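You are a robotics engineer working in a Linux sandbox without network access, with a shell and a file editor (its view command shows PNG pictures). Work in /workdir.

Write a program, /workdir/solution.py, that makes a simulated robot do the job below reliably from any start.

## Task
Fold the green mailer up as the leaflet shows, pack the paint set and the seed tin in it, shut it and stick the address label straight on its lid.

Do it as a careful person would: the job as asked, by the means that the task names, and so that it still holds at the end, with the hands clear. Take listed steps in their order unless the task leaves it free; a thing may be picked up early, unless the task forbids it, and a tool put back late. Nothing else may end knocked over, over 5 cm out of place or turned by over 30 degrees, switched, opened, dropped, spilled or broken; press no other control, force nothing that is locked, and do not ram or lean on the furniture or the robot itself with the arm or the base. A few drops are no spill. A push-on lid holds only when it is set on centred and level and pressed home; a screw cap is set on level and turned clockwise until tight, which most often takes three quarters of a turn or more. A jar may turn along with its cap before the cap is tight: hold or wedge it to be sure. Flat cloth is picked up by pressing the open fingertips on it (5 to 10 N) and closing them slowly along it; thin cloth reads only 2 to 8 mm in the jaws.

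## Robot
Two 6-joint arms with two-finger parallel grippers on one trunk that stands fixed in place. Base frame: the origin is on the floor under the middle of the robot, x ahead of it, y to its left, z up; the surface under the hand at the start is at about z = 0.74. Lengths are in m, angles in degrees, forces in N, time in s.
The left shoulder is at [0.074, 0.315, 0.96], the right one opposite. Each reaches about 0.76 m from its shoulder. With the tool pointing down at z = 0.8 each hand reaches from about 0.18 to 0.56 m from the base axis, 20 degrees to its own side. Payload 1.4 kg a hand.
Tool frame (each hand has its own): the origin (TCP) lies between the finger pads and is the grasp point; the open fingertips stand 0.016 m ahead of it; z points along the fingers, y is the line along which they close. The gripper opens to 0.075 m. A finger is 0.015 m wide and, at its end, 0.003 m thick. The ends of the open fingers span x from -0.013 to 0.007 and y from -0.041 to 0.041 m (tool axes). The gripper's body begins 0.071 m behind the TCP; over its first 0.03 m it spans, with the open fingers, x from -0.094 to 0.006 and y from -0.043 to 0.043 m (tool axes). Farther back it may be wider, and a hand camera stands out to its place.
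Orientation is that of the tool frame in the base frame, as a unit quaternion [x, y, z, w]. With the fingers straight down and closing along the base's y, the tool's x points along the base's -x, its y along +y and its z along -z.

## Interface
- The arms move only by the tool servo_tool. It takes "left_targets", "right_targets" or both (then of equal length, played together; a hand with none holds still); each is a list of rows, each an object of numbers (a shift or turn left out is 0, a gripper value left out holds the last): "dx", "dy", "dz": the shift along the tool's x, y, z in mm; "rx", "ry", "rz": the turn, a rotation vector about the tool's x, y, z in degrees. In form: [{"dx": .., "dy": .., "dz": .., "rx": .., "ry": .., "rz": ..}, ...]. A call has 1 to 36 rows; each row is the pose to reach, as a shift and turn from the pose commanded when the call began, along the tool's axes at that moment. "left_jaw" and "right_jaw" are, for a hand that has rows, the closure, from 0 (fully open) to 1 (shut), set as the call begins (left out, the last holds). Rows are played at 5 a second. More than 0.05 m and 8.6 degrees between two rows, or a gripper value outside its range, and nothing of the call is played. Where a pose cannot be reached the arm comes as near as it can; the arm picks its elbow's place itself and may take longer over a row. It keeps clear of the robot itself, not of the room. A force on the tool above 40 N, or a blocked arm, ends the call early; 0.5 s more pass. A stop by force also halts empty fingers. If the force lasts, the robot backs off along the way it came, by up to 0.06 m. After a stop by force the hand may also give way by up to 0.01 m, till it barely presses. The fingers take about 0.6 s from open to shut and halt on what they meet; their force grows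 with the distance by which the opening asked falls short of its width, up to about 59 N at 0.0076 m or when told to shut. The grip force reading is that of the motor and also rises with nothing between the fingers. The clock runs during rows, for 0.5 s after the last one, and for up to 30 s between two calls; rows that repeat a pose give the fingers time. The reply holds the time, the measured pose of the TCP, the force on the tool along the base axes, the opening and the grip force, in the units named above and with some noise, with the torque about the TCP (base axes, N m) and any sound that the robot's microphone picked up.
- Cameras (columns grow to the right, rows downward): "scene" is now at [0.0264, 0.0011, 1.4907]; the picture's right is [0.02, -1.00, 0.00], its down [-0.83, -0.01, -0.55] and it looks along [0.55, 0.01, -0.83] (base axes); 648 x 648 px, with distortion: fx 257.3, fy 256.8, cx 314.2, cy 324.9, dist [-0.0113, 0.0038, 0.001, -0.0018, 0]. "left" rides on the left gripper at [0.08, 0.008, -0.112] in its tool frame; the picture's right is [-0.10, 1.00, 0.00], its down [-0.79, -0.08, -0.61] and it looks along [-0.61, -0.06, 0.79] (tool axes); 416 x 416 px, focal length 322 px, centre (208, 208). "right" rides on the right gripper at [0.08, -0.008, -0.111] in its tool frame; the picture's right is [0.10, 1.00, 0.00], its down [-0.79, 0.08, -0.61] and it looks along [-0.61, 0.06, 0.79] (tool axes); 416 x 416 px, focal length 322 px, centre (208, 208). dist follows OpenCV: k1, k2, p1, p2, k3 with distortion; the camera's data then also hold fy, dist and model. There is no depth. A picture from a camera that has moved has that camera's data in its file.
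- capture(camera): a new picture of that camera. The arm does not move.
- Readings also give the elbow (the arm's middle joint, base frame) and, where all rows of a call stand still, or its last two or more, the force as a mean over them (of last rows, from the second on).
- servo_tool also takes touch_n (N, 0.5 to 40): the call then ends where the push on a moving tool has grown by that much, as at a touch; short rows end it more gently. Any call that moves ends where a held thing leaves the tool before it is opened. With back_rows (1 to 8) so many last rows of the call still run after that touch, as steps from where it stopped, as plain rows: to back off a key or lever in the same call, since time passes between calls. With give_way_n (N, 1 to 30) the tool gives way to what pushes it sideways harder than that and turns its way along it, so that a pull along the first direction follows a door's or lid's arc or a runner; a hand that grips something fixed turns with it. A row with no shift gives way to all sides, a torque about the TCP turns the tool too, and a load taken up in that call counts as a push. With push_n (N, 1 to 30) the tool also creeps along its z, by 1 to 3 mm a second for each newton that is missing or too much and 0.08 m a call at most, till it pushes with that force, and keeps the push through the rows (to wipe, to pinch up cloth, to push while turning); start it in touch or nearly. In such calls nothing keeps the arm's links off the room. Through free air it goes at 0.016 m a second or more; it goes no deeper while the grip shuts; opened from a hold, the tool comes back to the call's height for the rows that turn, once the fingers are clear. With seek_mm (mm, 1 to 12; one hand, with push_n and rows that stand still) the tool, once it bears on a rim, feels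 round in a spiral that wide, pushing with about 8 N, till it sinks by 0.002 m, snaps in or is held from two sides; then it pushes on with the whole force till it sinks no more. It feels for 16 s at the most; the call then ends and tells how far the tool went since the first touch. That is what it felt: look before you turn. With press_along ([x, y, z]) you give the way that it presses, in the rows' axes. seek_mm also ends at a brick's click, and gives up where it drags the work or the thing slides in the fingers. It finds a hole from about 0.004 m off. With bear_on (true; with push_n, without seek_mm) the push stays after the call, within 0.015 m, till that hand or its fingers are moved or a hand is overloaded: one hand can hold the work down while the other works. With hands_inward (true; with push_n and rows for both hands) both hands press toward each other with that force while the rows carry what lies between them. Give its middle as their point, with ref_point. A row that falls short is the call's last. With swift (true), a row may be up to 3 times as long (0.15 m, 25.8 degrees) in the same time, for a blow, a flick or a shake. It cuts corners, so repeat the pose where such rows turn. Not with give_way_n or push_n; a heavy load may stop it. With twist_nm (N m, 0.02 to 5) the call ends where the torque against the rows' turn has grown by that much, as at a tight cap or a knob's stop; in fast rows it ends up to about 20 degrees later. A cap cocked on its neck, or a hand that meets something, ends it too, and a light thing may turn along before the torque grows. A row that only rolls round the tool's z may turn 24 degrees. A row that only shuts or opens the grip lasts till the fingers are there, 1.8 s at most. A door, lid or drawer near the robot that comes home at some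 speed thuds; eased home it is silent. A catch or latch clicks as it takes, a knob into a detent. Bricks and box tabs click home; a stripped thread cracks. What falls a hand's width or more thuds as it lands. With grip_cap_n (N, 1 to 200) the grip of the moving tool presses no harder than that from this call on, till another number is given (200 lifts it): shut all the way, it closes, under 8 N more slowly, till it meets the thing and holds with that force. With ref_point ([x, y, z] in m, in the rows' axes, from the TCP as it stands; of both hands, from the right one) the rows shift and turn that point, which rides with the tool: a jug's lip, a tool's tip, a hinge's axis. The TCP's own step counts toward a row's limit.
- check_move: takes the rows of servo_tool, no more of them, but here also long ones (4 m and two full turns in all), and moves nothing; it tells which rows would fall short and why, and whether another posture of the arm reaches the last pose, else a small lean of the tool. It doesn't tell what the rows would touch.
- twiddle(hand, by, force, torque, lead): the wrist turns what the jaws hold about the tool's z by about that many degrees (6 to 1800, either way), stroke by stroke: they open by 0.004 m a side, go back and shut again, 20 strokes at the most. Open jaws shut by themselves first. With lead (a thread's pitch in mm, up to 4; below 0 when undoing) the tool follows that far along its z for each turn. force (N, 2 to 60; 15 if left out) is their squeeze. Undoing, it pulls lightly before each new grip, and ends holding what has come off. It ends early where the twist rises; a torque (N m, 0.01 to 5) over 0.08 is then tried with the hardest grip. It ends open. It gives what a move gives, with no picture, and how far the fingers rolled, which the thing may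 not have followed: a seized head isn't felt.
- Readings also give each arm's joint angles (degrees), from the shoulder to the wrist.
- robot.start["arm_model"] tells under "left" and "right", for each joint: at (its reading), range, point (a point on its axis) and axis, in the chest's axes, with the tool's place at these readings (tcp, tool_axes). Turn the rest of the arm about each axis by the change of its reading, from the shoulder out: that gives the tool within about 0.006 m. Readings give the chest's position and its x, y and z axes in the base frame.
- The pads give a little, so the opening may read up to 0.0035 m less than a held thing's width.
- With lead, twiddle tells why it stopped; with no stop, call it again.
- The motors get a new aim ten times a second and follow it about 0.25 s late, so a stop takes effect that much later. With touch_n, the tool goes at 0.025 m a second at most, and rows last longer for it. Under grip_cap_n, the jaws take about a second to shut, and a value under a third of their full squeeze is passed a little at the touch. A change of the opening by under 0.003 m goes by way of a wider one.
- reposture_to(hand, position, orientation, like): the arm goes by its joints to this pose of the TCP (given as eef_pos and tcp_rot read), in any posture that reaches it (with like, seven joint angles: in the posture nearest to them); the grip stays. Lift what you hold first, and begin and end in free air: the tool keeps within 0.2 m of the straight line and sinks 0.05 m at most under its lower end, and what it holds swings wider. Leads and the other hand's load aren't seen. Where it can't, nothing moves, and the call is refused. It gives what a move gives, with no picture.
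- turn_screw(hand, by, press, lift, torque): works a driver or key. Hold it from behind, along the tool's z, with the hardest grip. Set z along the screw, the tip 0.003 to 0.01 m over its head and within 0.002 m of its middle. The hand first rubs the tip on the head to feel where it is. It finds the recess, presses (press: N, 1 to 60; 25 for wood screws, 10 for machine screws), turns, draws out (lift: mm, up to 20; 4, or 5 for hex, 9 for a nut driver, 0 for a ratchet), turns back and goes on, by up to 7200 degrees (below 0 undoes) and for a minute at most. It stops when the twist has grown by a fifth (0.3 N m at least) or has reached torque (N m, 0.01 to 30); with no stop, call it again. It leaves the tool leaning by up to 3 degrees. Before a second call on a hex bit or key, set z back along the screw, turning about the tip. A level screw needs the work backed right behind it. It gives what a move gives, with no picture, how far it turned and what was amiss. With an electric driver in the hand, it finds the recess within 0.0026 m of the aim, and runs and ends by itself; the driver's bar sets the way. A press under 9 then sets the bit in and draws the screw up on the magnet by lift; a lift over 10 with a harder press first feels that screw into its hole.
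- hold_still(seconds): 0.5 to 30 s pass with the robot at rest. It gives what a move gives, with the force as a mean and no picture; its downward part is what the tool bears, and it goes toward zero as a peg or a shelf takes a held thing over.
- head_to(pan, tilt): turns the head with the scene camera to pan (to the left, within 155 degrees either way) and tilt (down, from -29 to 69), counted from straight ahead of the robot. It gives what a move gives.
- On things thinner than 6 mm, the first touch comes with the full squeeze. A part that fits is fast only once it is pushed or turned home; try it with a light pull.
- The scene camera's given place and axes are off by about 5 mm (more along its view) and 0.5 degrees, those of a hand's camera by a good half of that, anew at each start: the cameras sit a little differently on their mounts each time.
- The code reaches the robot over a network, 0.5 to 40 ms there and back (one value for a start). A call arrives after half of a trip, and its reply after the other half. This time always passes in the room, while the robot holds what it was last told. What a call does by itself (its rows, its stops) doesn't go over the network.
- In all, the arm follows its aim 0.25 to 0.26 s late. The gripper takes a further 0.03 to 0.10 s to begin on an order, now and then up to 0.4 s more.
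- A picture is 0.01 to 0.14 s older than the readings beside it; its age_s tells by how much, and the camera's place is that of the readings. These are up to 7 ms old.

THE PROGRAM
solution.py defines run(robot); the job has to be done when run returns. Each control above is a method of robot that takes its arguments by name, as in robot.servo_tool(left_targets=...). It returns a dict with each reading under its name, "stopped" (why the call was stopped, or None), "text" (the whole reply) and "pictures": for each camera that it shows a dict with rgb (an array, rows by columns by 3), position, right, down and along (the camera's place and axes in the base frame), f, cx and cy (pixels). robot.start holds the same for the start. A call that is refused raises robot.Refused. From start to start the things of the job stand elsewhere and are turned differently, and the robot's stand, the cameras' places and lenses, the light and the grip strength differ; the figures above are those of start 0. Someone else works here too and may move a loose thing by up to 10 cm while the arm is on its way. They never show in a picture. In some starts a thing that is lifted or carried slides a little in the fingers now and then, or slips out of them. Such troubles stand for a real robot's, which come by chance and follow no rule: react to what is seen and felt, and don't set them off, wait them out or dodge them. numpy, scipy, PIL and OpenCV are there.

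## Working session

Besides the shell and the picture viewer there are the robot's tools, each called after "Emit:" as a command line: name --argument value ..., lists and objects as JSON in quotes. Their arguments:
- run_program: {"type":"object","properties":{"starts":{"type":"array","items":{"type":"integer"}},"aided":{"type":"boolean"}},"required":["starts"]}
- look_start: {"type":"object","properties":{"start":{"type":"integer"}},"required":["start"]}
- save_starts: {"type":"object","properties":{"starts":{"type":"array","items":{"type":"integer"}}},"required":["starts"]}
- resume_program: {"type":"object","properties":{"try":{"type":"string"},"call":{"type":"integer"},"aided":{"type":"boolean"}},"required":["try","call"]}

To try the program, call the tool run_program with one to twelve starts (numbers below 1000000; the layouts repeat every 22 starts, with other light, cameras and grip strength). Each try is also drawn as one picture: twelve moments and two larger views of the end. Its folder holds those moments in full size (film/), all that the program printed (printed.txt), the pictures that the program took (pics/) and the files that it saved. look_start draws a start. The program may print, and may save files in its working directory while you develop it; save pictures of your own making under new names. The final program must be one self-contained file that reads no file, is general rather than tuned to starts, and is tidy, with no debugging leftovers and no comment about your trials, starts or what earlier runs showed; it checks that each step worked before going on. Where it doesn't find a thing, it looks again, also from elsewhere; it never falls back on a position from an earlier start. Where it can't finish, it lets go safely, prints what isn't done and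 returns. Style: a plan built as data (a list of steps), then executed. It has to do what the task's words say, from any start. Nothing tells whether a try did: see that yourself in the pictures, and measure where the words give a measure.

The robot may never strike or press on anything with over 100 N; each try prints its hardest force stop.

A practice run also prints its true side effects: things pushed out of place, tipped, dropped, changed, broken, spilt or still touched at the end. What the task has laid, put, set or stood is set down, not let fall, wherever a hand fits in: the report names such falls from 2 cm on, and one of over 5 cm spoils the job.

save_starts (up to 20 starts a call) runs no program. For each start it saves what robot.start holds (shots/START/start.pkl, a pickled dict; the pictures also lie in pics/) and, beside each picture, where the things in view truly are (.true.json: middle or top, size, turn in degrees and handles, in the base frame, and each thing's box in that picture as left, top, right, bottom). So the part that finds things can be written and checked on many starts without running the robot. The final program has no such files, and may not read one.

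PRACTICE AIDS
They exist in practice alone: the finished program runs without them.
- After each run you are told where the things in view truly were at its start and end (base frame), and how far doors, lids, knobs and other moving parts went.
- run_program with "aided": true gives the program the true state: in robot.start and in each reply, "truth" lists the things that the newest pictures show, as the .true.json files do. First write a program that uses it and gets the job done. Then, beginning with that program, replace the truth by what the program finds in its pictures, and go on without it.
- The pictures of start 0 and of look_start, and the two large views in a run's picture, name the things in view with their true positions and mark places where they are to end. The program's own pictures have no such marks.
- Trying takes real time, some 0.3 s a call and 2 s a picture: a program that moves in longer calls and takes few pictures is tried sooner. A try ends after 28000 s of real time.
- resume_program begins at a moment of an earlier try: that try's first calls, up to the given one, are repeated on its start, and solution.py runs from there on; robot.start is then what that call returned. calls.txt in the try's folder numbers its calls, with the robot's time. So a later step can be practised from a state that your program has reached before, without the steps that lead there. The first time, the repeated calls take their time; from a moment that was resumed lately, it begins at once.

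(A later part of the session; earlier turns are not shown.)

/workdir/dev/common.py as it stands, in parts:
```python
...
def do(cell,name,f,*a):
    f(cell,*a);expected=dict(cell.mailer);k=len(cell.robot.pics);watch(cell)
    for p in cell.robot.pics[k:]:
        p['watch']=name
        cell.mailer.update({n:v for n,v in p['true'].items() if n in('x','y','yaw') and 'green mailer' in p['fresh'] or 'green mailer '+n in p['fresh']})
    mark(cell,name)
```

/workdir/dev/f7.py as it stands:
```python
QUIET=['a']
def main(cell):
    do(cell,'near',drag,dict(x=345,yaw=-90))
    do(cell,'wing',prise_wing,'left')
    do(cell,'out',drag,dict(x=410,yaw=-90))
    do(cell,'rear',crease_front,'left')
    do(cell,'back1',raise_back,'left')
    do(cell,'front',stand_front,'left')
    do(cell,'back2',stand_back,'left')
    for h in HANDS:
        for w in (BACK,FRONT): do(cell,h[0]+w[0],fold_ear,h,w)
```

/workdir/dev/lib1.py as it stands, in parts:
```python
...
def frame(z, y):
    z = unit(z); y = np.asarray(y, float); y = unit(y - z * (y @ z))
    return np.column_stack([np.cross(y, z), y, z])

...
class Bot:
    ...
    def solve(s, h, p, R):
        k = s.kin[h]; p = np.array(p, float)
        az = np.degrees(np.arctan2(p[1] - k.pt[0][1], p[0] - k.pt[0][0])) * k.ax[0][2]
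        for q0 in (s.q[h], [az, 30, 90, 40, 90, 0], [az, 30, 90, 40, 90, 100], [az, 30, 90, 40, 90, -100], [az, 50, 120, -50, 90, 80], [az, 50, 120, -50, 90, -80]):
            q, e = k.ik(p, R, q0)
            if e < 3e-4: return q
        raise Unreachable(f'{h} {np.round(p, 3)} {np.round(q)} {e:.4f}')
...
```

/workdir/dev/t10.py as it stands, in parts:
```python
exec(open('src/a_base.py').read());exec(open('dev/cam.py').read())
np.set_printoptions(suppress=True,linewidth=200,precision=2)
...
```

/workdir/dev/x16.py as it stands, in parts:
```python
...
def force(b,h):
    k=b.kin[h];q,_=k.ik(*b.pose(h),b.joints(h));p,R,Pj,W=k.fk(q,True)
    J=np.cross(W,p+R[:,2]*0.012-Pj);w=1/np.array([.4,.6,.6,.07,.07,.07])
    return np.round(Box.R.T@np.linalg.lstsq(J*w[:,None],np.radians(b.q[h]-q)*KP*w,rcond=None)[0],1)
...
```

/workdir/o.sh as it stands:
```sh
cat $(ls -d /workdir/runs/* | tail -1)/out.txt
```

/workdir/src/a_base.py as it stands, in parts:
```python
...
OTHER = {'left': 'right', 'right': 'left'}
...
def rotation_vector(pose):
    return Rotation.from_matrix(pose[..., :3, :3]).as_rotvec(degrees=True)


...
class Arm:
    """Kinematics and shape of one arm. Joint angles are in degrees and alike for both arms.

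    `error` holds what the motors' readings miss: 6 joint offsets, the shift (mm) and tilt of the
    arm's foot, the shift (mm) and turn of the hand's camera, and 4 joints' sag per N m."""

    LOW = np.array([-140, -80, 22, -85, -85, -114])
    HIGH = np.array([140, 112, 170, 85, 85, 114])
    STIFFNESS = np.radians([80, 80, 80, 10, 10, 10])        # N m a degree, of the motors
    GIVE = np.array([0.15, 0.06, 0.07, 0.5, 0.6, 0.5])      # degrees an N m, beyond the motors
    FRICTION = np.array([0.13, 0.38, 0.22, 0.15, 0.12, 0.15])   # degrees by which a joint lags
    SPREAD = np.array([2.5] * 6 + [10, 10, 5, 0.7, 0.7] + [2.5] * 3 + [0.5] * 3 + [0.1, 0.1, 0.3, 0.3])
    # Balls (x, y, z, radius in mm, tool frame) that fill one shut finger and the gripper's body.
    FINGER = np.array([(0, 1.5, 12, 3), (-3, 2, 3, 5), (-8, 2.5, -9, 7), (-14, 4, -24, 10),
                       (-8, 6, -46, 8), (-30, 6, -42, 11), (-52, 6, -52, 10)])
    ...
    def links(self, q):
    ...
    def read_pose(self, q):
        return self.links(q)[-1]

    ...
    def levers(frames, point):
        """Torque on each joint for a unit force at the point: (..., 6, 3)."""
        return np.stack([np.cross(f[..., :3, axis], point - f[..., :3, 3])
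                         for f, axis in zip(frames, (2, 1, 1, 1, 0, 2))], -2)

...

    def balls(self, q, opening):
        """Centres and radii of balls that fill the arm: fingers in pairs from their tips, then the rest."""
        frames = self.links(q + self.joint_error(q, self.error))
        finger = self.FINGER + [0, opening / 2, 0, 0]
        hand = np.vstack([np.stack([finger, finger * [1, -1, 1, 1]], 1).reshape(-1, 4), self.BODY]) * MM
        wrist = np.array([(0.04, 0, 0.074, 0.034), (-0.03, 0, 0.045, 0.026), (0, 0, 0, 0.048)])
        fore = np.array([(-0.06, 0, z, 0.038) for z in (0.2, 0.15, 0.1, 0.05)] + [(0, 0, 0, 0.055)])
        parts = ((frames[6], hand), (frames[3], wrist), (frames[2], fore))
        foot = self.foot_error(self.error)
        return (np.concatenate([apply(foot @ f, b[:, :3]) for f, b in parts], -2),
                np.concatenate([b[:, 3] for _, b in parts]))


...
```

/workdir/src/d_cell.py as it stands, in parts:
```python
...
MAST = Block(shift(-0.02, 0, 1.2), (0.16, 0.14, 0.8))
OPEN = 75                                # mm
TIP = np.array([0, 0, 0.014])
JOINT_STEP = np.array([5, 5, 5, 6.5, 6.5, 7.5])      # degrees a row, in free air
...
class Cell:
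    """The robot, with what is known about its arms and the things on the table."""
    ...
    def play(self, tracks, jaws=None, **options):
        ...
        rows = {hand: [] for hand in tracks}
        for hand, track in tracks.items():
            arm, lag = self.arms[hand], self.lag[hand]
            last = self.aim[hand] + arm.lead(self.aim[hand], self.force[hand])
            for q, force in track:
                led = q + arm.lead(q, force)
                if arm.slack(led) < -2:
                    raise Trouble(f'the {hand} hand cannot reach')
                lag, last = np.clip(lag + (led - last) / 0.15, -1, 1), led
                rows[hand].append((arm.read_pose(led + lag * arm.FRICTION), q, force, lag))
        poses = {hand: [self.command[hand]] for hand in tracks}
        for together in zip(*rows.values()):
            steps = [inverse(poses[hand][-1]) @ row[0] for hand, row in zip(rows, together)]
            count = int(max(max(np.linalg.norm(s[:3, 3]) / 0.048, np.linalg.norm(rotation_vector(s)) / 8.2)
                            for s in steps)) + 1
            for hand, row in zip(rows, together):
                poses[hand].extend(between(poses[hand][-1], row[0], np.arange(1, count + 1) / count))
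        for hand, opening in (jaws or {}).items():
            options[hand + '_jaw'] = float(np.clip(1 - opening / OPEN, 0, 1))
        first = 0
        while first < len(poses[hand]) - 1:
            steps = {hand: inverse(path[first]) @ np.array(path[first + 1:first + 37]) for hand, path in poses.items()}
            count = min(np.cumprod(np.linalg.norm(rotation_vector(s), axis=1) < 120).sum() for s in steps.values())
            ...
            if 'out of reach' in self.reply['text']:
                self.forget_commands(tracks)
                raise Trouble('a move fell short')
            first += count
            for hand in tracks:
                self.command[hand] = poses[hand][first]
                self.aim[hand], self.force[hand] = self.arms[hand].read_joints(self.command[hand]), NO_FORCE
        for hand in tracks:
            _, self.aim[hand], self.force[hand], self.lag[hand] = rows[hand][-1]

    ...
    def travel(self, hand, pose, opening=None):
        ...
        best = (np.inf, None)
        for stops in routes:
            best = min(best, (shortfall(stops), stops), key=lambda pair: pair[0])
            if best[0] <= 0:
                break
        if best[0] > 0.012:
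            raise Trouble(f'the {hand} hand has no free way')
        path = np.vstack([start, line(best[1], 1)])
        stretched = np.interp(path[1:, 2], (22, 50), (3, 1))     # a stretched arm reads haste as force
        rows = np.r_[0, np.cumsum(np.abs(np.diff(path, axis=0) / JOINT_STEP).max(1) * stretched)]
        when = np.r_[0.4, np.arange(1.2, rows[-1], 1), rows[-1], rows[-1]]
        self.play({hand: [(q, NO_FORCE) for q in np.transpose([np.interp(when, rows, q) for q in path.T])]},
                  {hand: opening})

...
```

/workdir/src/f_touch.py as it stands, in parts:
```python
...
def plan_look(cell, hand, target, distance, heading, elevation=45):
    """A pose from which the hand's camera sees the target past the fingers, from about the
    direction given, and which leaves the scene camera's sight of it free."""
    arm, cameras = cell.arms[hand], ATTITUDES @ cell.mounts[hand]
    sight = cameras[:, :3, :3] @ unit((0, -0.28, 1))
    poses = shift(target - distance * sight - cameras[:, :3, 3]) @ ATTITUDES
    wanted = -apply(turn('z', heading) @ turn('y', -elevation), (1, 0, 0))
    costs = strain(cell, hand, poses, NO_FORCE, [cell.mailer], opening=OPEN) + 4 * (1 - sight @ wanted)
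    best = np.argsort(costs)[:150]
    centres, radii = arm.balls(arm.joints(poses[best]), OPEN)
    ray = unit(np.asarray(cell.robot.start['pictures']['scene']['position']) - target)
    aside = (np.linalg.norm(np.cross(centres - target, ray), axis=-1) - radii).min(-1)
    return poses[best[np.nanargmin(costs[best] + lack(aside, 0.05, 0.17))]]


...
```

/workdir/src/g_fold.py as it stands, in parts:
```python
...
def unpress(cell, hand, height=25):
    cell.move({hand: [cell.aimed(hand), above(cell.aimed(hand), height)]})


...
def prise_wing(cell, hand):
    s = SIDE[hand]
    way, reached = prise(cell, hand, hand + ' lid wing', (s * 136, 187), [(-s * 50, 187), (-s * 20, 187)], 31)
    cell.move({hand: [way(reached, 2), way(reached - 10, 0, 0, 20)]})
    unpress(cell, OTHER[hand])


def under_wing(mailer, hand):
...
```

```bash
cd /workdir && sh o.sh; cat src/b_sight.py src/e_survey.py dev/f1.py dev/build.py dev/mont.py dev/fake.py
```

```text
[('main', 1173), ('do', 1166), ('watch', 920), ('plan_look', 911)] KeyError('scene')


# ---------------------------------------------------------------------------------------- sight

def grown(mask, pixels):
    disc = cv2.getStructuringElement(cv2.MORPH_ELLIPSE, (2 * abs(pixels) + 1,) * 2)
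    return (cv2.dilate if pixels > 0 else cv2.erode)(mask.astype(np.uint8), disc) > 0


def blurred(image, pixels):
    return cv2.GaussianBlur(image.astype(np.float32), (0, 0), pixels)


def sample(image, pixels, beyond=0):
    return map_coordinates(image, [pixels[..., 1], pixels[..., 0]], order=1, cval=beyond, output=float)


def given_pose(picture):
    pose = shift(picture['position'])
    pose[:3, :3] = Rotation.from_matrix(
        np.column_stack([picture['right'], picture['down'], picture['along']])).as_matrix()
    return pose


class View:
    """A picture, the best known pose of its camera, and which of its pixels show green card or an arm."""

    def __init__(self, picture, pose, balls=()):
        self.lens, self.pose = picture, pose
        self.rgb = blurred(picture['rgb'], 0.7)
        self.shape = self.rgb.shape[:2]
        red, green, blue = np.moveaxis(self.rgb, -1, 0)
        total = red + green + blue + 40
        self.tint, self.light = green - red, green
        self.green = (self.tint > 0.055 * total) & (green - blue > 0.015 * total)
        near_arm = np.zeros(self.shape, np.uint8)
        for centres, radii in balls:
            depths = apply(inverse(pose), centres)[:, 2]
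            for pixel, radius, depth in zip(self.project(centres), radii, depths):
                if depth > 0.04 and np.abs(pixel).max() < 2000:
                    cv2.circle(near_arm, tuple(map(int, pixel)), int((radius + 0.022) / depth * picture['f']), 1, -1)
        warm = red - blue > 0.06 * total
        self.hidden = grown(grown((near_arm > 0) & ~self.green & ~(warm & (red > 75)), -2), 4).astype(np.float32)
        self.body = blurred(grown(grown(self.green, 3), -3), 2)

    def project(self, points, pose=None):
        local = apply(inverse(self.pose if pose is None else pose), points)
        x, y = np.moveaxis(np.clip(local[..., :2] / np.maximum(local[..., 2:], 1e-3), -50, 50), -1, 0)
        if 'dist' in self.lens:
            k1, k2, p1, p2, k3 = self.lens['dist']
            r = np.minimum(x * x + y * y, 4)
            gain = 1 + r * (k1 + r * (k2 + r * k3))
            x, y = (x * gain + 2 * p1 * x * y + p2 * (r + 2 * x * x),
                    y * gain + 2 * p2 * x * y + p1 * (r + 2 * y * y))
        f = self.lens['f']
        return np.stack([f * x + self.lens['cx'], self.lens.get('fy', f) * y + self.lens['cy']], -1)


def make_rims():
    """Points along all panels' outlines: the panel's number, the place and outward normal in its
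    frame, and the panel across the crease there (-1 at a cut edge)."""
    names, flat, rows = list(PANELS), Mailer().frames(), []
    for number, (name, panel) in enumerate(PANELS.items()):
        kin = [n for n in names if n == panel.parent or PANELS[n].parent == name]
        for a, b in zip(panel.outline, np.roll(panel.outline, -1, 0)):
            count = int(np.linalg.norm(b - a) / (5 * MM))
            normal = np.cross(unit(b - a), (0, 0, 1))
            for point in a + np.outer((np.arange(count) + 0.5) / max(count, 1), b - a):
                beyond = apply(flat[name], point + normal * 0.5 * MM)
                across = [names.index(n) for n in kin if outside(n, apply(inverse(flat[n]), beyond)) < 0]
                x, y = abs(beyond[0]) / MM, beyond[1] / MM
                if not (x < 14 and y < -115) and not (x > 225 and 16 < abs(y) < 43):    # notch and tabs
                    rows.append((number, point, normal, across[0] if across else -1))
    return [np.array(column) for column in zip(*rows)]


RIM_PANEL, RIM_POINT, RIM_NORMAL, RIM_ACROSS = make_rims()


def placed(frames, panels, local):
    return np.einsum('nij,nj->ni', frames[panels, :3, :3], local) + frames[panels, :3, 3]


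def visible_rims(view, frames):
    """The rims that should show in a view: panel, place in it, pixel, outward direction in the
    picture, and whether more of the mailer lies behind."""
    eye = view.pose[:3, 3]
    height = apply(inverse(frames), eye)[:, 2]
    facing = np.sign(height)
    local = RIM_POINT + np.outer(facing[RIM_PANEL], (0, 0, CARD / 2 * MM))
    points, past = placed(frames, RIM_PANEL, local), placed(frames, RIM_PANEL, local + 3 * MM * RIM_NORMAL)
    covered, backed = np.zeros((2, len(points)), bool)
    for number, (name, into) in enumerate(zip(PANELS, inverse(frames))):
        start = apply(into, eye)
        for ends, flags, sign in ((points, covered, -1), (past, backed, 1)):
            way = apply(into, ends) - start
            share = -start[2] / (way[:, 2] + 1e-12)
            flags |= ((outside(name, start + way * share[:, None]) < 1.5 * MM) & (share > 0)
                      & (sign * (share - 1) > -0.02 * max(sign, 0)) & (RIM_PANEL != number))
    faces = frames[:, :3, 2] * facing[:, None]
    fold = (RIM_ACROSS >= 0) & (facing[RIM_PANEL] != facing[RIM_ACROSS])
    slant = np.abs((unit(eye - points) * faces[RIM_PANEL]).sum(1))
    pixels = view.project(points)
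    along = view.project(placed(frames, RIM_PANEL, local + np.cross((0, 0, MM), RIM_NORMAL))) - pixels
    outward = unit(along[:, ::-1] * (1, -1))
    outward *= np.sign(((view.project(past) - pixels) * outward).sum(1))[:, None]
    keep = (((RIM_ACROSS < 0) | fold) & ~covered & (slant > 0.12) & (sample(view.hidden, pixels, 1) < 0.1)
            & (apply(inverse(view.pose), points)[:, 2] > 0.03))
    return RIM_PANEL[keep], local[keep], pixels[keep], outward[keep], backed[keep]


def edge_strengths(view, pixels, outward, backed, reach):
    """How much the picture looks like a panel's rim, at offsets along each outward direction."""
    coarse = reach > 10
    offsets = np.arange(-reach - 2, reach + 2.1, 1.0 if coarse else 0.5)
    line = pixels[:, None] + offsets[:, None] * outward[:, None]
    step = outward[:, None] * (2 if coarse else 0.8)
    if coarse:
        aside = step[..., ::-1] * (1, -1)
        strength = (sample(view.body, line - step) - sample(view.body, line + step)
                    - 1.5 * np.abs(sample(view.body, line - aside) - sample(view.body, line + aside)))
        strength *= ~backed[:, None]
    else:
        inner, outer = sample(view.tint, line - step), sample(view.tint, line + step)
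        strength = np.minimum((inner - outer) / (np.abs(inner) + 25), 1)
        inner, outer = sample(view.light, line - step), sample(view.light, line + step)
        shade = 1.5 * np.abs(inner - outer) / (np.maximum(inner, outer) + 20)
        green = view.green.astype(np.float32)
        strength = np.maximum(strength, np.minimum(shade, 0.5) * backed[:, None] * sample(green, line + 2 * step))
        strength *= sample(green, line - 2 * step)
    return offsets, np.maximum(strength, 0) * (sample(view.hidden, line + 2 * step, 1) < 0.1)


def find_rims(view, frames, reach):
    """Rims found within `reach` pixels of where they should be: panel, place, pixel found, direction."""
    panels, local, pixels, outward, backed = visible_rims(view, frames)
    offsets, strength = edge_strengths(view, pixels, outward, backed, reach)
    best = offsets[(strength * np.exp(-0.5 * (offsets / reach) ** 2)).argmax(1)]
    peak = strength ** 2 * (np.abs(offsets - best[:, None]) <= 1.5)
    offset = (peak * offsets).sum(1) / (peak.sum(1) + 1e-9)
    found = peak.max(1) > 0.15 ** 2
    return panels[found], local[found], (pixels + offset[:, None] * outward)[found], outward[found]


def fit_rims(views, model, spread, reaches, start=None):
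    """Finds the numbers for which model(numbers) = (camera poses, mailer) best matches the views.
    Gives them and how many rim points of each view agree."""
    spread = np.asarray(spread, float)
    numbers = np.zeros(len(spread)) if start is None else np.array(start, float)

    def state(values):
        poses, mailer = model(values)
        return poses, np.array(list(mailer.frames().values()))

    def misses(values):
        poses, frames = state(values)
        return [((view.project(placed(frames, panels, local), pose) - pixels) * outward).sum(1)
                for view, pose, (panels, local, pixels, outward) in zip(views, poses, rims)]

    for reach in reaches:
        poses, frames = state(numbers)
        for view, pose in zip(views, poses):
            view.pose = pose
        rims = [find_rims(view, frames, reach) for view in views]
        miss = np.concatenate(misses(numbers))
        slope = np.array([np.concatenate(misses(numbers + nudge)) - miss for nudge in np.diag(spread / 1000)]).T * 1000
        change, noise = np.zeros(len(spread)), max(reach / 5, 0.6)
        for tolerance in noise * np.array([6, 3, 2, 1, 1, 1]):
            weight = 0.15 / noise ** 2 / (1 + ((miss + slope @ change) / tolerance) ** 2)
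            change = -np.linalg.solve((slope.T * weight) @ slope + np.eye(len(spread)),
                                      (slope.T * weight) @ miss + numbers / spread)
        numbers = numbers + change * spread
    for view, pose in zip(views, state(numbers)[0]):
        view.pose = pose
    return numbers, np.array([(np.abs(miss) < 2).sum() for miss in misses(numbers)])


class Map:
    """A view laid flat on a level plane, in cells of 2 mm: rows along x, columns along y."""

    CELL, CORNER, SHAPE = 2 * MM, np.array([0.1, -0.75]), (480, 780)

    def __init__(self, view, height):
        self.xy = np.moveaxis(np.indices(self.SHAPE), 0, -1) * self.CELL + self.CORNER
        self.pixels = view.project(np.dstack([self.xy, np.full(self.SHAPE, height)])).astype(np.float32)

    def of(self, image):
        return cv2.remap(image.astype(np.float32), self.pixels, None, cv2.INTER_LINEAR)


def find_blank(view):
    """The flat mailer's place, and the share of its outline that is green."""
    green = cv2.resize(Map(view, TABLE).of(view.green), None, fx=0.5, fy=0.5, interpolation=cv2.INTER_AREA)
    cell, half, best = 2 * Map.CELL, 80, (-1, None)
    green = cv2.copyMakeBorder(green, *[half] * 4, cv2.BORDER_CONSTANT)
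    for yaw in range(-180, 180, 3):
        stencil = np.zeros((2 * half + 1,) * 2, np.float32)
        for name, frame in Mailer(yaw=yaw).frames().items():
            corners = apply(frame, PANELS[name].outline)[:, 1::-1] / cell + half
            cv2.fillConvexPoly(stencil, np.round(corners * 8).astype(np.int32), 1, shift=3)
        _, share, _, (column, row) = cv2.minMaxLoc(cv2.matchTemplate(green, stencil / stencil.sum(), cv2.TM_CCORR))
        if share > best[0]:
            x, y = (Map.CORNER + np.array([row, column]) * cell) / MM
            best = share, Mailer(x=x, y=y, yaw=yaw)
    return best[::-1]


# --------------------------------------------------------------------------------------- survey

def survey(cell):
    cell.park()
    cell.reply = cell.robot.head_to(pan=0, tilt=58)
    view = cell.look('scene')
    blank, share = find_blank(view)
    if share < 0.85:
        raise Trouble('the flat mailer is not in sight')
    given = view.pose

    def model(numbers):
        return ([given @ rigid(numbers[:3] * MM, numbers[3:6])],
                blank.changed({key: blank[key] + n for key, n in zip(('x', 'y', 'yaw'), numbers[6:])}))

    numbers, _ = fit_rims([view], model, [4, 4, 6, 0.5, 0.5, 0.5, 20, 20, 10], (6, 3, 2, 2))
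    cell.mailer = model(numbers)[1]
    cell.scene_error = cell.scene_error @ inverse(given) @ view.pose


def calibrate(cell, hand):
    """Learns what the arm's readings miss from its camera's pictures of the flat mailer."""
    arm, random, count = cell.arms[hand], np.random.default_rng(len(cell.sounds)), 4000
    poses = (shift(cell.mailer.at(0, 50, 0)[:3, 3] + random.uniform((-0.15, -0.17, 0.06), (0.1, 0.17, 0.15), (count, 3)))
             @ turn('z', random.uniform(-130, 130, count)) @ DOWN
             @ turn('y', random.uniform(-30, 40, count)) @ turn('x', random.uniform(-50, 50, count)))
    q = arm.joints(poses)
    frames = np.array(list(cell.mailer.frames().values()))
    rims = apply(inverse(poses @ cell.mounts[hand]), placed(frames, RIM_PANEL, RIM_POINT)[RIM_ACROSS < 0])
    right, down = np.moveaxis(rims[..., :2] / np.maximum(rims[..., 2:], 1e-3), -1, 0)
    seen = ((np.abs(right) < 0.6) & (down > -0.6) & (down < 0.1)).sum(1)
    q = q[(arm.slack(q) > 6) & (cell.room(hand, q, 0) > 0.04) & (seen > 90)]
    chosen = [cell.aim[hand]]
    for _ in range(11):
        chosen.append(q[np.linalg.norm((q[:, None] - chosen) * [2, 2, 1, 1, 1.5, 0.6], axis=2).min(1).argmax()])
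    views = []
    for q in sorted(chosen[1:], key=lambda q: q[5]):
        cell.travel(hand, arm.pose(q), 0)
        views.append(cell.look(hand))
    cell.park(hand)
    q = np.array([view.joints for view in views])
    error, agreeing = fit_rims(views, lambda numbers: (cell.eye(hand, q, numbers), cell.mailer),
                               arm.SPREAD, (60, 60, 40, 20, 12, 6, 4, 3))
    print(hand, error.round(1), agreeing)
    if np.median(agreeing) < 50:
        raise Trouble(f"the {hand} hand's pictures do not match the mailer")
    arm.error = error
def main(cell):
    survey(cell)
    t=cell.robot.truth['green mailer'];m=cell.mailer
    cell.gauge=(m['x']-t['centre'][0]*1000,m['y']-t['centre'][1]*1000,0.3)
    cell.blocks['feeder']=Block(shift(0.503,-0.296,0.777)@turn('z',-100),(0.12,0.118,0.076))
    cell.blocks['label']=Block(shift(0.459,-0.288,0.812)@turn('z',-100),(0.06,0.08,0.01))
    cell.blocks['leaflet']=Block(shift(0.83,0.07,0.89),(0.1,0.48,0.3))
    cell.blocks['board']=Block(shift(0.456,0.405,0.754)@turn('z',6),(0.13,0.18,0.028))
    for h in HANDS: calibrate(cell,h)
    mark(cell,'cal')
import sys,glob
# build.py experiment [run mark]
src=''.join(open(f).read() for f in sorted(glob.glob('/workdir/src/*.py')))
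mark='None'
if len(sys.argv)>2:
    d=glob.glob(f'/workdir/runs/{sys.argv[2]}*')[0];mark=open(f'{d}/mark_{sys.argv[3]}.txt').read();print(d.split('/')[-1],'call',mark[1:mark.index(',')])
open('/workdir/solution.py','w').write(src+open('/workdir/dev/wrap.py').read()+f'\nnan=np.nan\nMARK={mark}\n'+open('/workdir/dev/common.py').read()+open(f'/workdir/dev/{sys.argv[1]}.py').read())
compile(open('/workdir/solution.py').read(),'s','exec')
import sys,cv2,numpy as np,glob,os
# usage: mont.py run pattern [cols] [size] ; scene pictures are cropped to the table
run=sorted(glob.glob(f'runs/{sys.argv[1]}*'))[-1]
fs=sorted(sum([glob.glob(f'{run}/pics/{p}.png') for p in sys.argv[2].split(',')],[]))
cols=int(sys.argv[3]) if len(sys.argv)>3 else 3
S=int(sys.argv[4]) if len(sys.argv)>4 else 416
crop=[int(v) for v in sys.argv[5].split(',')] if len(sys.argv)>5 else None
ims=[]
for f in fs:
    im=cv2.imread(f)
    if 'scene' in f and crop: im=im[crop[1]:crop[1]+crop[2],crop[0]:crop[0]+crop[2]]
    im=cv2.resize(im,(S,S),interpolation=cv2.INTER_CUBIC)
    im=(255*(im/255.)**0.75).astype(np.uint8)
    cv2.putText(im,os.path.basename(f)[:-4],(3,14),0,0.5,(0,0,255),1)
    ims.append(im)
while len(ims)%cols: ims.append(np.zeros_like(ims[0]))
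cv2.imwrite('tmp/a.png',np.vstack([np.hstack(ims[i:i+cols]) for i in range(0,len(ims),cols)]))
"""Dry run of solution.py on a robot that follows perfectly."""
import sys,os,pickle,numpy as np,time
sys.path.insert(0,'/workdir');os.chdir('/workdir/tmp')
import solution as S
class Fake:
    class Refused(Exception): pass
    def __init__(s):
        s.start=pickle.load(open('/workdir/shots/16/start.pkl','rb'));s.t=0;s.start.pop('truth',None)
        st=S.rich(S.MARK[1]);s.P=st['command'];s.w={h:st['opening'][h]/1000 for h in S.HANDS};s.start.update(s.rep())
    def rep(s):
        o=dict(t=s.t,text='',stopped=None)
        for h in S.HANDS: o.update({h+'_eef_pos':s.P[h][:3,3],h+'_tcp_rot':S.Rotation.from_matrix(s.P[h][:3,:3]).as_quat(),h+'_grip_width':s.w[h]})
        return o
    def check_move(s,**k): return dict(text='')
    def hold_still(s,seconds): s.t+=seconds;return s.rep()
    def head_to(s,**k): return s.rep()
    def capture(s,camera): return dict(text='',pictures=s.start['pictures'])
    def servo_tool(s,**k):
        for h in S.HANDS:
            if h+'_targets' in k:
                r=list(k[h+'_targets'][-1].values());s.P[h]=s.P[h]@S.rigid(np.array(r[:3])/1000,r[3:]);n=len(k[h+'_targets'])
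            if h+'_jaw' in k: s.w[h]=0.075*(1-k[h+'_jaw'])
        s.t+=n*0.2+0.5;return s.rep()
t=time.time();S.run(Fake());print(open('out.txt').read(),'cpu',round(time.time()-t))
```

```bash
cd /workdir && sed -i "s/ray = unit(np.asarray(cell.robot.start\['pictures'\]\['scene'\]\['position'\]) - target)/ray = unit(HEAD - target)/" src/f_touch.py && sed -i "s/^OPEN = 75 /HEAD = np.array([0.03, 0, 1.49])\nOPEN = 75 /" src/d_cell.py && sed -i 's/x=345,yaw/x=338,yaw/; s/x=410,yaw/x=418,yaw/' dev/f7.py && python3 dev/build.py f7 024 cal
```

```text
024_start16 call 82
```

Emit:
resume_program --try "024_start16" --call 82 --aided true

```text
start 16: the program ran to its end; ended at 226 s after 83 calls; force stops 1, the hardest at 40 N; side effects: none; picture: runs/033_start16/film.png
truly, at the start (base frame, m): green mailer middle [0.44, 0.021, 0.741], turned -94.0 degrees; paint set middle [0.459, 0.448, 0.758], turned 6.0 degrees; green mailer inside top [0.444, 0.021, 0.743], turned -94.0 degrees; seed tin middle [0.468, 0.358, 0.758], turned 6.0 degrees; address label middle [0.467, -0.293, 0.815], turned -100.0 degrees; green mailer left front ear middle [0.36, 0.141, 0.741], turned to -0.0 degrees (shut 90.0, open 0.0); green mailer left wall top middle [0.45, 0.181, 0.741], turned to 0.0 degrees (shut 90.0, open 0.0); green mailer left inner wall middle [0.452, 0.215, 0.741], turned to 0.0 degrees (shut 90.0, open 0.0); green mailer left outer wall middle [0.447, 0.146, 0.741], turned to -0.0 degrees (shut 90.0, open 0.0); green mailer front wall middle [0.352, 0.026, 0.741], turned to 0.0 degrees (shut 90.0, open 0.0); green mailer left back ear middle [0.533, 0.13, 0.741], turned to 0.0 degrees (shut 90.0, open 0.0); label feeder middle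 [0.511, -0.301, 0.777], turned -100.0 degrees; gift board middle [0.464, 0.4, 0.744], turned 6.0 degrees; green mailer back wall middle [0.528, 0.016, 0.741], turned to -0.0 degrees (shut 90.0, open 0.0); green mailer right inner wall middle [0.428, -0.173, 0.741], turned to 0.0 degrees (shut 90.0, open 0.0); green mailer right front ear middle [0.346, -0.088, 0.741], turned to -0.0 degrees (shut 90.0, open 0.0)
truly, at the end (base frame, m): green mailer middle [0.417, 0.014, 0.742], turned -93.0 degrees; green mailer inside top [0.421, 0.014, 0.743], turned -93.0 degrees; seed tin middle [0.468, 0.358, 0.758], turned 6.0 degrees; address label middle [0.467, -0.293, 0.815], turned -100.0 degrees; green mailer front wall middle [0.33, 0.018, 0.742], turned to 0.0 degrees (shut 90.0, open 0.0); green mailer left lid wing middle [0.597, 0.11, 0.748], turned to 15.9 degrees (shut 90.0, open 0.0); green mailer left back ear middle [0.509, 0.125, 0.742], turned to 0.0 degrees (shut 90.0, open 0.0); green mailer left front ear middle [0.336, 0.133, 0.742], turned to 0.0 degrees (shut 90.0, open 0.0); green mailer right front ear middle [0.326, -0.097, 0.742], turned to 0.6 degrees (shut 90.0, open 0.0); green mailer left outer wall middle [0.423, 0.139, 0.742], turned to -0.0 degrees (shut 90.0, open 0.0); green mailer lid middle [0.592, 0.006, 0.742], turned to -0.0 degrees (shut 90.0, open 0.0); green mailer right outer wall middle [0.412, -0.111, 0.742], turned to 0.4 degrees (shut 90.0, open 0.0); green mailer back wall middle [0.506, 0.01, 0.742], turned to 0.0 degrees (shut 90.0, open 0.0); green mailer tuck flap middle [0.674, 0.002, 0.742], turned to 0.1 degrees (shut 90.0, open 0.0); green mailer left wall top middle [0.425, 0.173, 0.742], turned to 0.3 degrees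 (shut 90.0, open 0.0); green mailer right wall top middle [0.41, -0.146, 0.742], turned to 0.3 degrees (shut 90.0, open 0.0)
truly, parts that move: green mailer left front ear turns from 90 (shut) to 0 (open) degrees: -0 at the start, -0 to -0 on the way, 0 at the end; green mailer left wall top turns from 90 (shut) to 0 (open) degrees: 0 at the start, 0 to 0.3 on the way, 0.3 at the end; green mailer left inner wall turns from 90 (shut) to 0 (open) degrees: 0 at the start, 0 to 0 on the way, -0 at the end; green mailer left outer wall turns from 90 (shut) to 0 (open) degrees: -0 at the start, -0 to -0 on the way, -0 at the end; green mailer front wall turns from 90 (shut) to 0 (open) degrees: 0 at the start, 0 to 0.1 on the way, 0 at the end; green mailer left back ear turns from 90 (shut) to 0 (open) degrees: 0 at the start, 0 to 0.1 on the way, 0 at the end; green mailer back wall turns from 90 (shut) to 0 (open) degrees: -0 at the start, -0 to -0 on the way, 0 at the end; green mailer right inner wall turns from 90 (shut) to 0 (open) degrees: 0 at the start, 0 to 0 on the way, -0 at the end
```

```bash
cd /workdir && sh o.sh
```

```text
139 #99 == near M(353,27,-92) 
178 #136 == wing M(353,25,-92) 
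205 #155 == out M(410,25,-91) 
   way3 1.4 [lean70@-169 cam@-83] J5:17 Lw#14:1 ap44 sag7
   way15 1.4 [lean70@-169 cam@-83] J5:17 Lw#14:1 ap44 sag0
do strain 1.82 hold [lean20@-150 cam@14] [  0. -73.] push [lean50@-150 cam@-70] [lean70@-169 cam@-66] [lean60@180 cam@-74] [lean60@-154 cam@-70]
[('main', 1177), ('do', 1167), ('crease_front', 1002), ('move', 646), ('play', 621)] Trouble('stopped in row 7 (left hand): the force on the tool passed its limit at 40 N (the readings are from after the stop); the commanded pose is now the measured one')
```

```bash
cd /workdir && tail -5 runs/033_start16/calls.txt | cut -c1-600; ls runs/033_start16 runs/033_start16/film runs/033_start16/pics
```

```text
161 219.6 s servo_tool
162 219.8 s check_move
163 224.2 s servo_tool
164 224.2 s check_move
165 225.9 s servo_tool
runs/033_start16:
calls.txt
film
film.png
mark_near.txt
mark_out.txt
mark_wing.txt
out.txt
pics
printed.txt
solution.py
views.pkl

runs/033_start16/film:
00_108s.png
01_117s.png
02_133s.png
03_139s.png
04_146s.png
05_155s.png
06_174s.png
07_178s.png
08_188s.png
09_199s.png
10_217s.png
11_226s.png

runs/033_start16/pics:
117_scene.json
117_scene.png
118_left.json
118_left.png
119_right.json
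119_right.png
158_scene.json
158_scene.png
159_left.json
159_left.png
160_right.json
160_right.png
179_scene.json
179_scene.png
180_left.json
180_left.png
181_right.json
181_right.png
```

View /workdir/runs/033_start16/film.png

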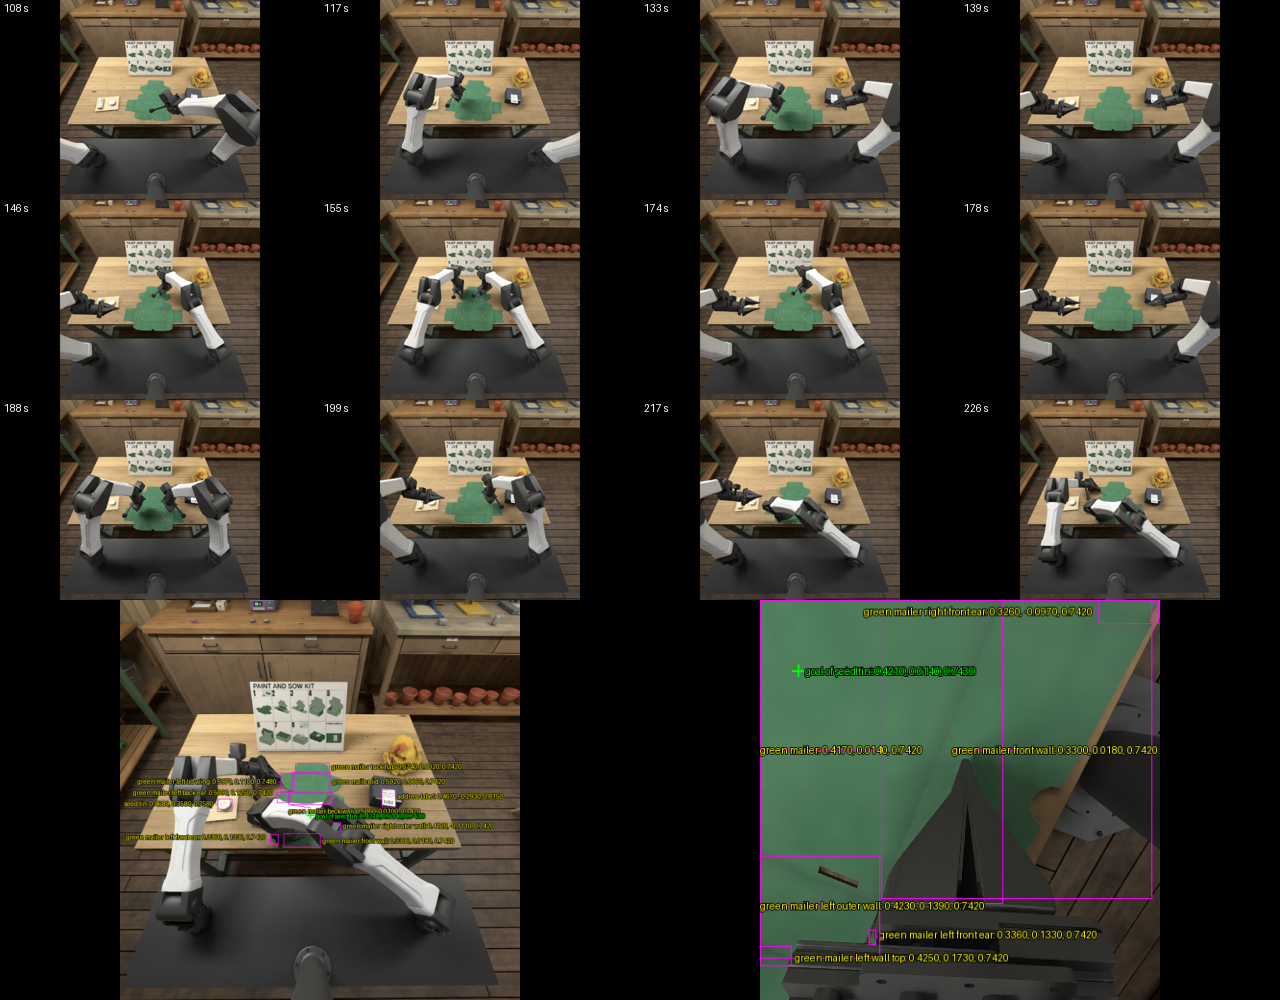

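```bash
cd /workdir && cat > dev/f8.py <<'E'
def jac(arm,q):
    fr=arm.links(q);return np.c_[arm.levers(fr,fr[-1][:3,3]),[f[:3,a] for f,a in zip(fr,(2,1,1,1,0,2))]]
_play=Cell.play
def play_(s,tracks,*a,**k):
    if 'left' in tracks and len(tracks['left'])>25:
        for q,f in tracks['left'][:16]:
            W=np.linalg.inv(jac(s.arms['left'],q))[:3];print(q,f,np.linalg.norm(W,axis=0))
    try:_play(s,tracks,*a,**k)
    except Trouble: print(s.reply['text']);raise
Cell.play=play_
def main(cell):
    do(cell,'rear',crease_front,'left')
E
python3 dev/build.py f8 033 out; python3 dev/fake.py
```

```text
033_start16 call 155
   way3 1.4 [lean70@-169 cam@-83] J5:17 Lw#14:1 ap44 sag7
   way15 1.4 [lean70@-169 cam@-83] J5:17 Lw#14:1 ap44 sag0
do strain 1.82 hold [lean20@-150 cam@14] [  0. -73.] push [lean50@-150 cam@-70] [lean70@-169 cam@-66] [lean60@180 cam@-74] [lean60@-154 cam@-70]
[  1.8  66.   67.2  16.8  45.  -26.9] [ 0.   0.  -0.5] [1.9 4.7 8.7 5.4 1.  2.4]
[  1.5  67.3  67.1  15.3  44.9 -27.2] [ 0.  0. -1.] [1.9 4.7 8.7 5.4 1.  2.4]
[  0.9  67.9  67.8  12.3  47.1 -29.2] [ 0.  0. -1.] [1.9 4.7 8.6 5.5 1.  2.4]
[  0.2  68.7  68.4   9.   49.2 -31.4] [ 0.  0. -1.] [1.9 4.7 8.5 5.5 1.1 2.5]
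[ -0.4  69.5  68.9   5.5  51.3 -33.9] [ 0.  0. -1.] [1.9 4.6 8.4 5.5 1.1 2.5]
[ -1.2  70.5  69.3   1.5  53.2 -36.6] [ 0.  0. -1.] [1.9 4.6 8.4 5.5 1.2 2.5]
[ -1.8  73.1  64.5   4.   56.9 -35.1] [-0.1  0.  -0.5] [1.9 4.9 9.1 6.  1.2 2.7]
[ -2.6  76.1  58.8   7.   60.5 -33.5] [-0.1  0.  -0. ] [ 1.9  5.4 10.2  6.6  1.1  3. ]
[ -3.4  79.6  51.9  10.9  64.1 -31.7] [-0.2  0.   0.5] [ 1.8  6.2 12.   7.7  1.1  3.3]
[ -4.3  84.1  43.   16.   67.6 -29.8] [-0.2  0.   1. ] [ 1.8  7.8 15.6  9.7  1.1  3.8]
[ -4.   83.6  44.3  14.1  69.  -34.9] [-0.2  0.   1. ] [ 1.8  7.5 15.   9.5  1.1  4. ]
[ -3.8  82.8  46.3  11.5  70.4 -40.5] [-0.3  0.   1. ] [ 1.8  7.1 14.1  9.3  1.1  4.1]
[ -3.6  81.9  48.7   8.   71.7 -46.5] [-0.3  0.   1. ] [ 1.8  6.7 13.1  9.   1.2  4.3]
[ -3.4  80.8  51.6   3.7  72.8 -53.1] [-0.3  0.   0.9] [ 1.8  6.2 12.2  8.7  1.3  4.4]
[ -3.2  79.7  54.8  -1.5  73.9 -60.3] [-0.3  0.   0.9] [ 1.8  5.8 11.2  8.4  1.3  4.5]
[ -3.1  78.6  58.2  -7.5  74.7 -68. ] [-0.4  0.   0.9] [ 1.8  5.4 10.4  8.   1.4  4.4]
[ -3.5  57.7  81.1  -0.   67.7 -89.6] [0. 0. 0.] [2.  4.1 7.1 6.5 1.3 4. ]
[ -3.5  58.5  83.4  -8.9  67.2 -91. ] [0. 0. 0.] [2.  4.  6.9 6.  1.5 3.5]
[ -3.5  59.7  85.1 -17.5  66.7 -92.2] [0. 0. 0.] [2.  4.  6.7 5.5 1.6 3.1]
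[ -3.5  61.3  86.3 -25.7  66.1 -93.3] [0. 0. 0.] [2.  4.  6.6 5.1 1.7 2.6]
[ -3.5  63.2  86.9 -33.7  65.5 -94.3] [0. 0. 0.] [2.  4.  6.5 4.8 1.8 2.2]
[ -3.6  65.5  86.8 -41.2  64.8 -95.1] [0. 0. 0.] [2.  4.  6.5 4.6 1.9 1.7]
[ -3.6  67.1  85.1 -41.   64.9 -92.1] [0. 0. 0.] [2.  4.  6.7 4.6 1.9 1.7]
[ -3.5  68.6  83.3 -40.8  64.9 -89. ] [0. 0. 0.] [2.  4.  6.8 4.6 1.9 1.7]
[ -3.5  70.2  81.5 -40.5  64.9 -86. ] [0. 0. 0.] [2.  4.1 7.  4.7 1.8 1.7]
[ -3.5  71.7  79.7 -40.2  64.9 -83. ] [0. 0. 0.] [2.  4.2 7.1 4.7 1.8 1.7]
[ -3.5  73.3  77.8 -40.   64.9 -80. ] [0. 0. 0.] [2.  4.2 7.3 4.8 1.8 1.7]
[ -3.5  74.2  73.9 -32.3  66.3 -72.3] [0. 0. 0.] [1.9 4.4 7.7 5.1 1.7 2.1]
[ -3.5  75.3  69.5 -23.9  67.3 -64.1] [0. 0. 0.] [1.9 4.6 8.3 5.6 1.6 2.5]
[ -3.6  76.7  64.5 -14.8  68.  -55.5] [0. 0. 0.] [1.9 4.9 9.1 6.2 1.5 3. ]
[ -3.8  78.5  58.7  -5.1  68.3 -46.8] [0. 0. 0.] [ 1.8  5.4 10.2  7.   1.4  3.3]
[ -4.   81.   51.8   5.   68.1 -38.1] [0. 0. 0.] [ 1.8  6.2 12.   8.   1.2  3.6]
45 #180 == rear 
 cpu 6
```

```bash
cd /workdir && python3 - <<'E'
import re
def sub(f,a,b):
    s=open(f).read();assert a in s,(f,a);open(f,'w').write(s.replace(a,b))
sub('src/a_base.py','''    def balls(self, q, opening):''','''    def haste(self, q, step):
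        """The force that the motors would read if their aim jumped by this step."""
        frames = self.links(q)
        axes = [frame[:3, axis] for frame, axis in zip(frames, self.AXES)]
        return np.linalg.norm(np.linalg.solve(np.c_[self.levers(frames, frames[-1][:3, 3]), axes],
                                              step * self.STIFFNESS)[:3])

    def balls(self, q, opening):''')
sub('src/a_base.py','zip(frames, (2, 1, 1, 1, 0, 2))','zip(frames, Arm.AXES)')
sub('src/a_base.py','    LOW = np','    AXES = (2, 1, 1, 1, 0, 2)\n    LOW = np')
sub('src/d_cell.py','''                lag, last = np.clip(lag + (led - last) / 0.15, -1, 1), led
                rows[hand].append((arm.read_pose(led + lag * arm.FRICTION), q, force, lag))''','''                lag, haste, last = np.clip(lag + (led - last) / 0.15, -1, 1), arm.haste(q, led - last), led
                rows[hand].append((arm.read_pose(led + lag * arm.FRICTION), haste, q, force, lag))''')
sub('src/d_cell.py','''            count = int(max(max(np.linalg.norm(s[:3, 3]) / 0.048, np.linalg.norm(rotation_vector(s)) / 8.2)
                            for s in steps)) + 1''','''            count = int(max(max(np.linalg.norm(s[:3, 3]) / 0.048, np.linalg.norm(rotation_vector(s)) / 8.2, row[1] / 50)
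                            for s, row in zip(steps, together))) + 1''')
sub('src/d_cell.py','_, self.aim[hand], self.force[hand], self.lag[hand] = rows[hand][-1]','self.aim[hand], self.force[hand], self.lag[hand] = rows[hand][-1][2:]')
sub('src/d_cell.py','''        stretched = np.interp(path[1:, 2], (22, 50), (3, 1))     # a stretched arm reads haste as force
        rows = np.r_[0, np.cumsum(np.abs(np.diff(path, axis=0) / JOINT_STEP).max(1) * stretched)]''','''        rows = np.cumsum([0] + [max(np.abs(step / JOINT_STEP).max(), arm.haste(q, step) / 45)
                                for q, step in zip(path, np.diff(path, axis=0))])''')
sub('src/g_fold.py','''0, 0, 20)]})
    unpress(cell, OTHER[hand])
''','''0, 0, 20)]})
    unpress(cell, OTHER[hand])
    cell.mailer[hand + ' lid wing'] = 22
''')
sub('src/g_fold.py','(-s * 20, 187)], 31)','(-s * 20, 187)], 42)')
E
cat > dev/ed.py <<'E'
def sub(f,a,b):
    import glob
    f=glob.glob(f'/workdir/src/{f}_*.py')[0] if len(f)==1 else '/workdir/'+f
    s=open(f).read();assert a in s,(f,a);open(f,'w').write(s.replace(a,b))
def put(f,name,text):
    """replace the top-level def"""
    import glob,re
    f=glob.glob(f'/workdir/src/{f}_*.py')[0] if len(f)==1 else '/workdir/'+f
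    s=open(f).read();m=re.search(r'^def '+name+r'\(.*?(?=^\n\n\S|\Z)',s,re.S|re.M)
    text=text.strip('\n')+'\n'
    s=s[:m.start()]+text+s[m.end():] if m else s+'\n\n'+text
    open(f,'w').write(s)
E
python3 dev/build.py f7 024 cal
```

```text
024_start16 call 82
```

Emit:
resume_program --try "024_start16" --call 82 --aided true

```text
start 16: the program ran to its end; ended at 312 s after 118 calls; force stops 1, the hardest at 40 N; side effects: kit box is still touched; picture: runs/034_start16/film.png
truly, at the start (base frame, m): green mailer middle [0.44, 0.021, 0.741], turned -94.0 degrees; paint set middle [0.459, 0.448, 0.758], turned 6.0 degrees; green mailer inside top [0.444, 0.021, 0.743], turned -94.0 degrees; seed tin middle [0.468, 0.358, 0.758], turned 6.0 degrees; address label middle [0.467, -0.293, 0.815], turned -100.0 degrees; green mailer left front ear middle [0.36, 0.141, 0.741], turned to -0.0 degrees (shut 90.0, open 0.0); green mailer left wall top middle [0.45, 0.181, 0.741], turned to 0.0 degrees (shut 90.0, open 0.0); green mailer left inner wall middle [0.452, 0.215, 0.741], turned to 0.0 degrees (shut 90.0, open 0.0); green mailer left outer wall middle [0.447, 0.146, 0.741], turned to -0.0 degrees (shut 90.0, open 0.0); green mailer front wall middle [0.352, 0.026, 0.741], turned to 0.0 degrees (shut 90.0, open 0.0); green mailer left back ear middle [0.533, 0.13, 0.741], turned to 0.0 degrees (shut 90.0, open 0.0); label feeder middle [0.511, -0.301, 0.777], turned -100.0 degrees; gift board middle [0.464, 0.4, 0.744], turned 6.0 degrees; green mailer back wall middle [0.528, 0.016, 0.741], turned to -0.0 degrees (shut 90.0, open 0.0); green mailer right inner wall middle [0.428, -0.173, 0.741], turned to 0.0 degrees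 (shut 90.0, open 0.0); green mailer right front ear middle [0.346, -0.088, 0.741], turned to -0.0 degrees (shut 90.0, open 0.0)
truly, at the end (base frame, m): green mailer middle [0.381, -0.011, 0.742], turned -92.0 degrees; green mailer inside top [0.385, -0.011, 0.743], turned -92.0 degrees; seed tin middle [0.468, 0.358, 0.758], turned 6.0 degrees; address label middle [0.467, -0.293, 0.815], turned -100.0 degrees; green mailer left lid wing middle [0.56, 0.085, 0.752], turned to 26.9 degrees (shut 90.0, open 0.0); green mailer front wall middle [0.299, -0.008, 0.759], turned to 33.2 degrees (shut 90.0, open 0.0); green mailer right front ear middle [0.295, -0.122, 0.758], turned to 0.1 degrees (shut 90.0, open 0.0); green mailer right outer wall middle [0.376, -0.136, 0.742], turned to 0.3 degrees (shut 90.0, open 0.0); green mailer left back ear middle [0.472, 0.1, 0.742], turned to 0.0 degrees (shut 90.0, open 0.0); green mailer back wall middle [0.469, -0.015, 0.742], turned to -0.0 degrees (shut 90.0, open 0.0); green mailer right wall top middle [0.375, -0.171, 0.742], turned to 0.3 degrees (shut 90.0, open 0.0); green mailer right back ear middle [0.463, -0.129, 0.742], turned to 0.1 degrees (shut 90.0, open 0.0); green mailer lid middle [0.555, -0.018, 0.742], turned to 0.4 degrees (shut 90.0, open 0.0); green mailer right inner wall middle [0.373, -0.205, 0.742], turned to -0.0 degrees (shut 90.0, open 0.0); green mailer left front ear middle [0.304, 0.107, 0.758], turned to 0.0 degrees (shut 90.0, open 0.0); green mailer tuck flap middle [0.638, -0.021, 0.743], turned to 0.1 degrees (shut 90.0, open 0.0)
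truly, parts that move: green mailer left front ear turns from 90 (shut) to 0 (open) degrees: -0 at the start, -0 to 0.1 on the way, 0 at the end; green mailer left wall top turns from 90 (shut) to 0 (open) degrees: 0 at the start, 0 to 0.4 on the way, 0.3 at the end; green mailer left inner wall turns from 90 (shut) to 0 (open) degrees: 0 at the start, 0 to 0 on the way, -0 at the end; green mailer left outer wall turns from 90 (shut) to 0 (open) degrees: -0 at the start, -0 to 0.9 on the way, 0.2 at the end; green mailer front wall turns from 90 (shut) to 0 (open) degrees: 0 at the start, 0 to 67.7 on the way, 33.2 at the end; green mailer left back ear turns from 90 (shut) to 0 (open) degrees: 0 at the start, 0 to 0.1 on the way, 0 at the end; green mailer back wall turns from 90 (shut) to 0 (open) degrees: -0 at the start, -0 to 7.1 on the way, -0 at the end; green mailer right inner wall turns from 90 (shut) to 0 (open) degrees: 0 at the start, 0 to 0 on the way, -0 at the end
```

```bash
cd /workdir && sh o.sh
```

```text
139 #99 == near M(354,27,-93) 
190 #142 == wing M(354,27,-93) Lw=22
216 #161 == out M(411,27,-92) Lw=22
   way3 1.5 [lean70@-169 cam@-83] J3:15 Lw#14:1 ap38 sag7
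   way15 1.5 [lean70@-169 cam@-83] J3:15 Lw#14:1 ap38 sag0
do strain 1.88 hold [lean20@-150 cam@14] [  0. -73.] push [lean50@-150 cam@-70] [lean70@-169 cam@-66] [lean60@-180 cam@-74] [lean60@-154 cam@-70]
285 #190 == rear M(373,-6,-92) F=36 Lw=22
   way3 1.4 [lean70@-169 cam@-83] J5:19 Lw#14:1 ap123 sag11
raise_back strain 1.86 hold [lean20@-120 cam@-2] [ 40. -25.] push [lean50@-165 cam@-85] [lean70@180 cam@-79] [lean60@167 cam@-78] [lean60@-167 cam@-60]
[('main', 1187), ('do', 1176), ('raise_back', 1022), ('stroke', 957), ('move', 654), ('play', 629)] Trouble('stopped in row 8 (left hand): the force on the tool passed its limit at 40 N (the readings are from after the stop); the commanded pose is now the measured one')
```

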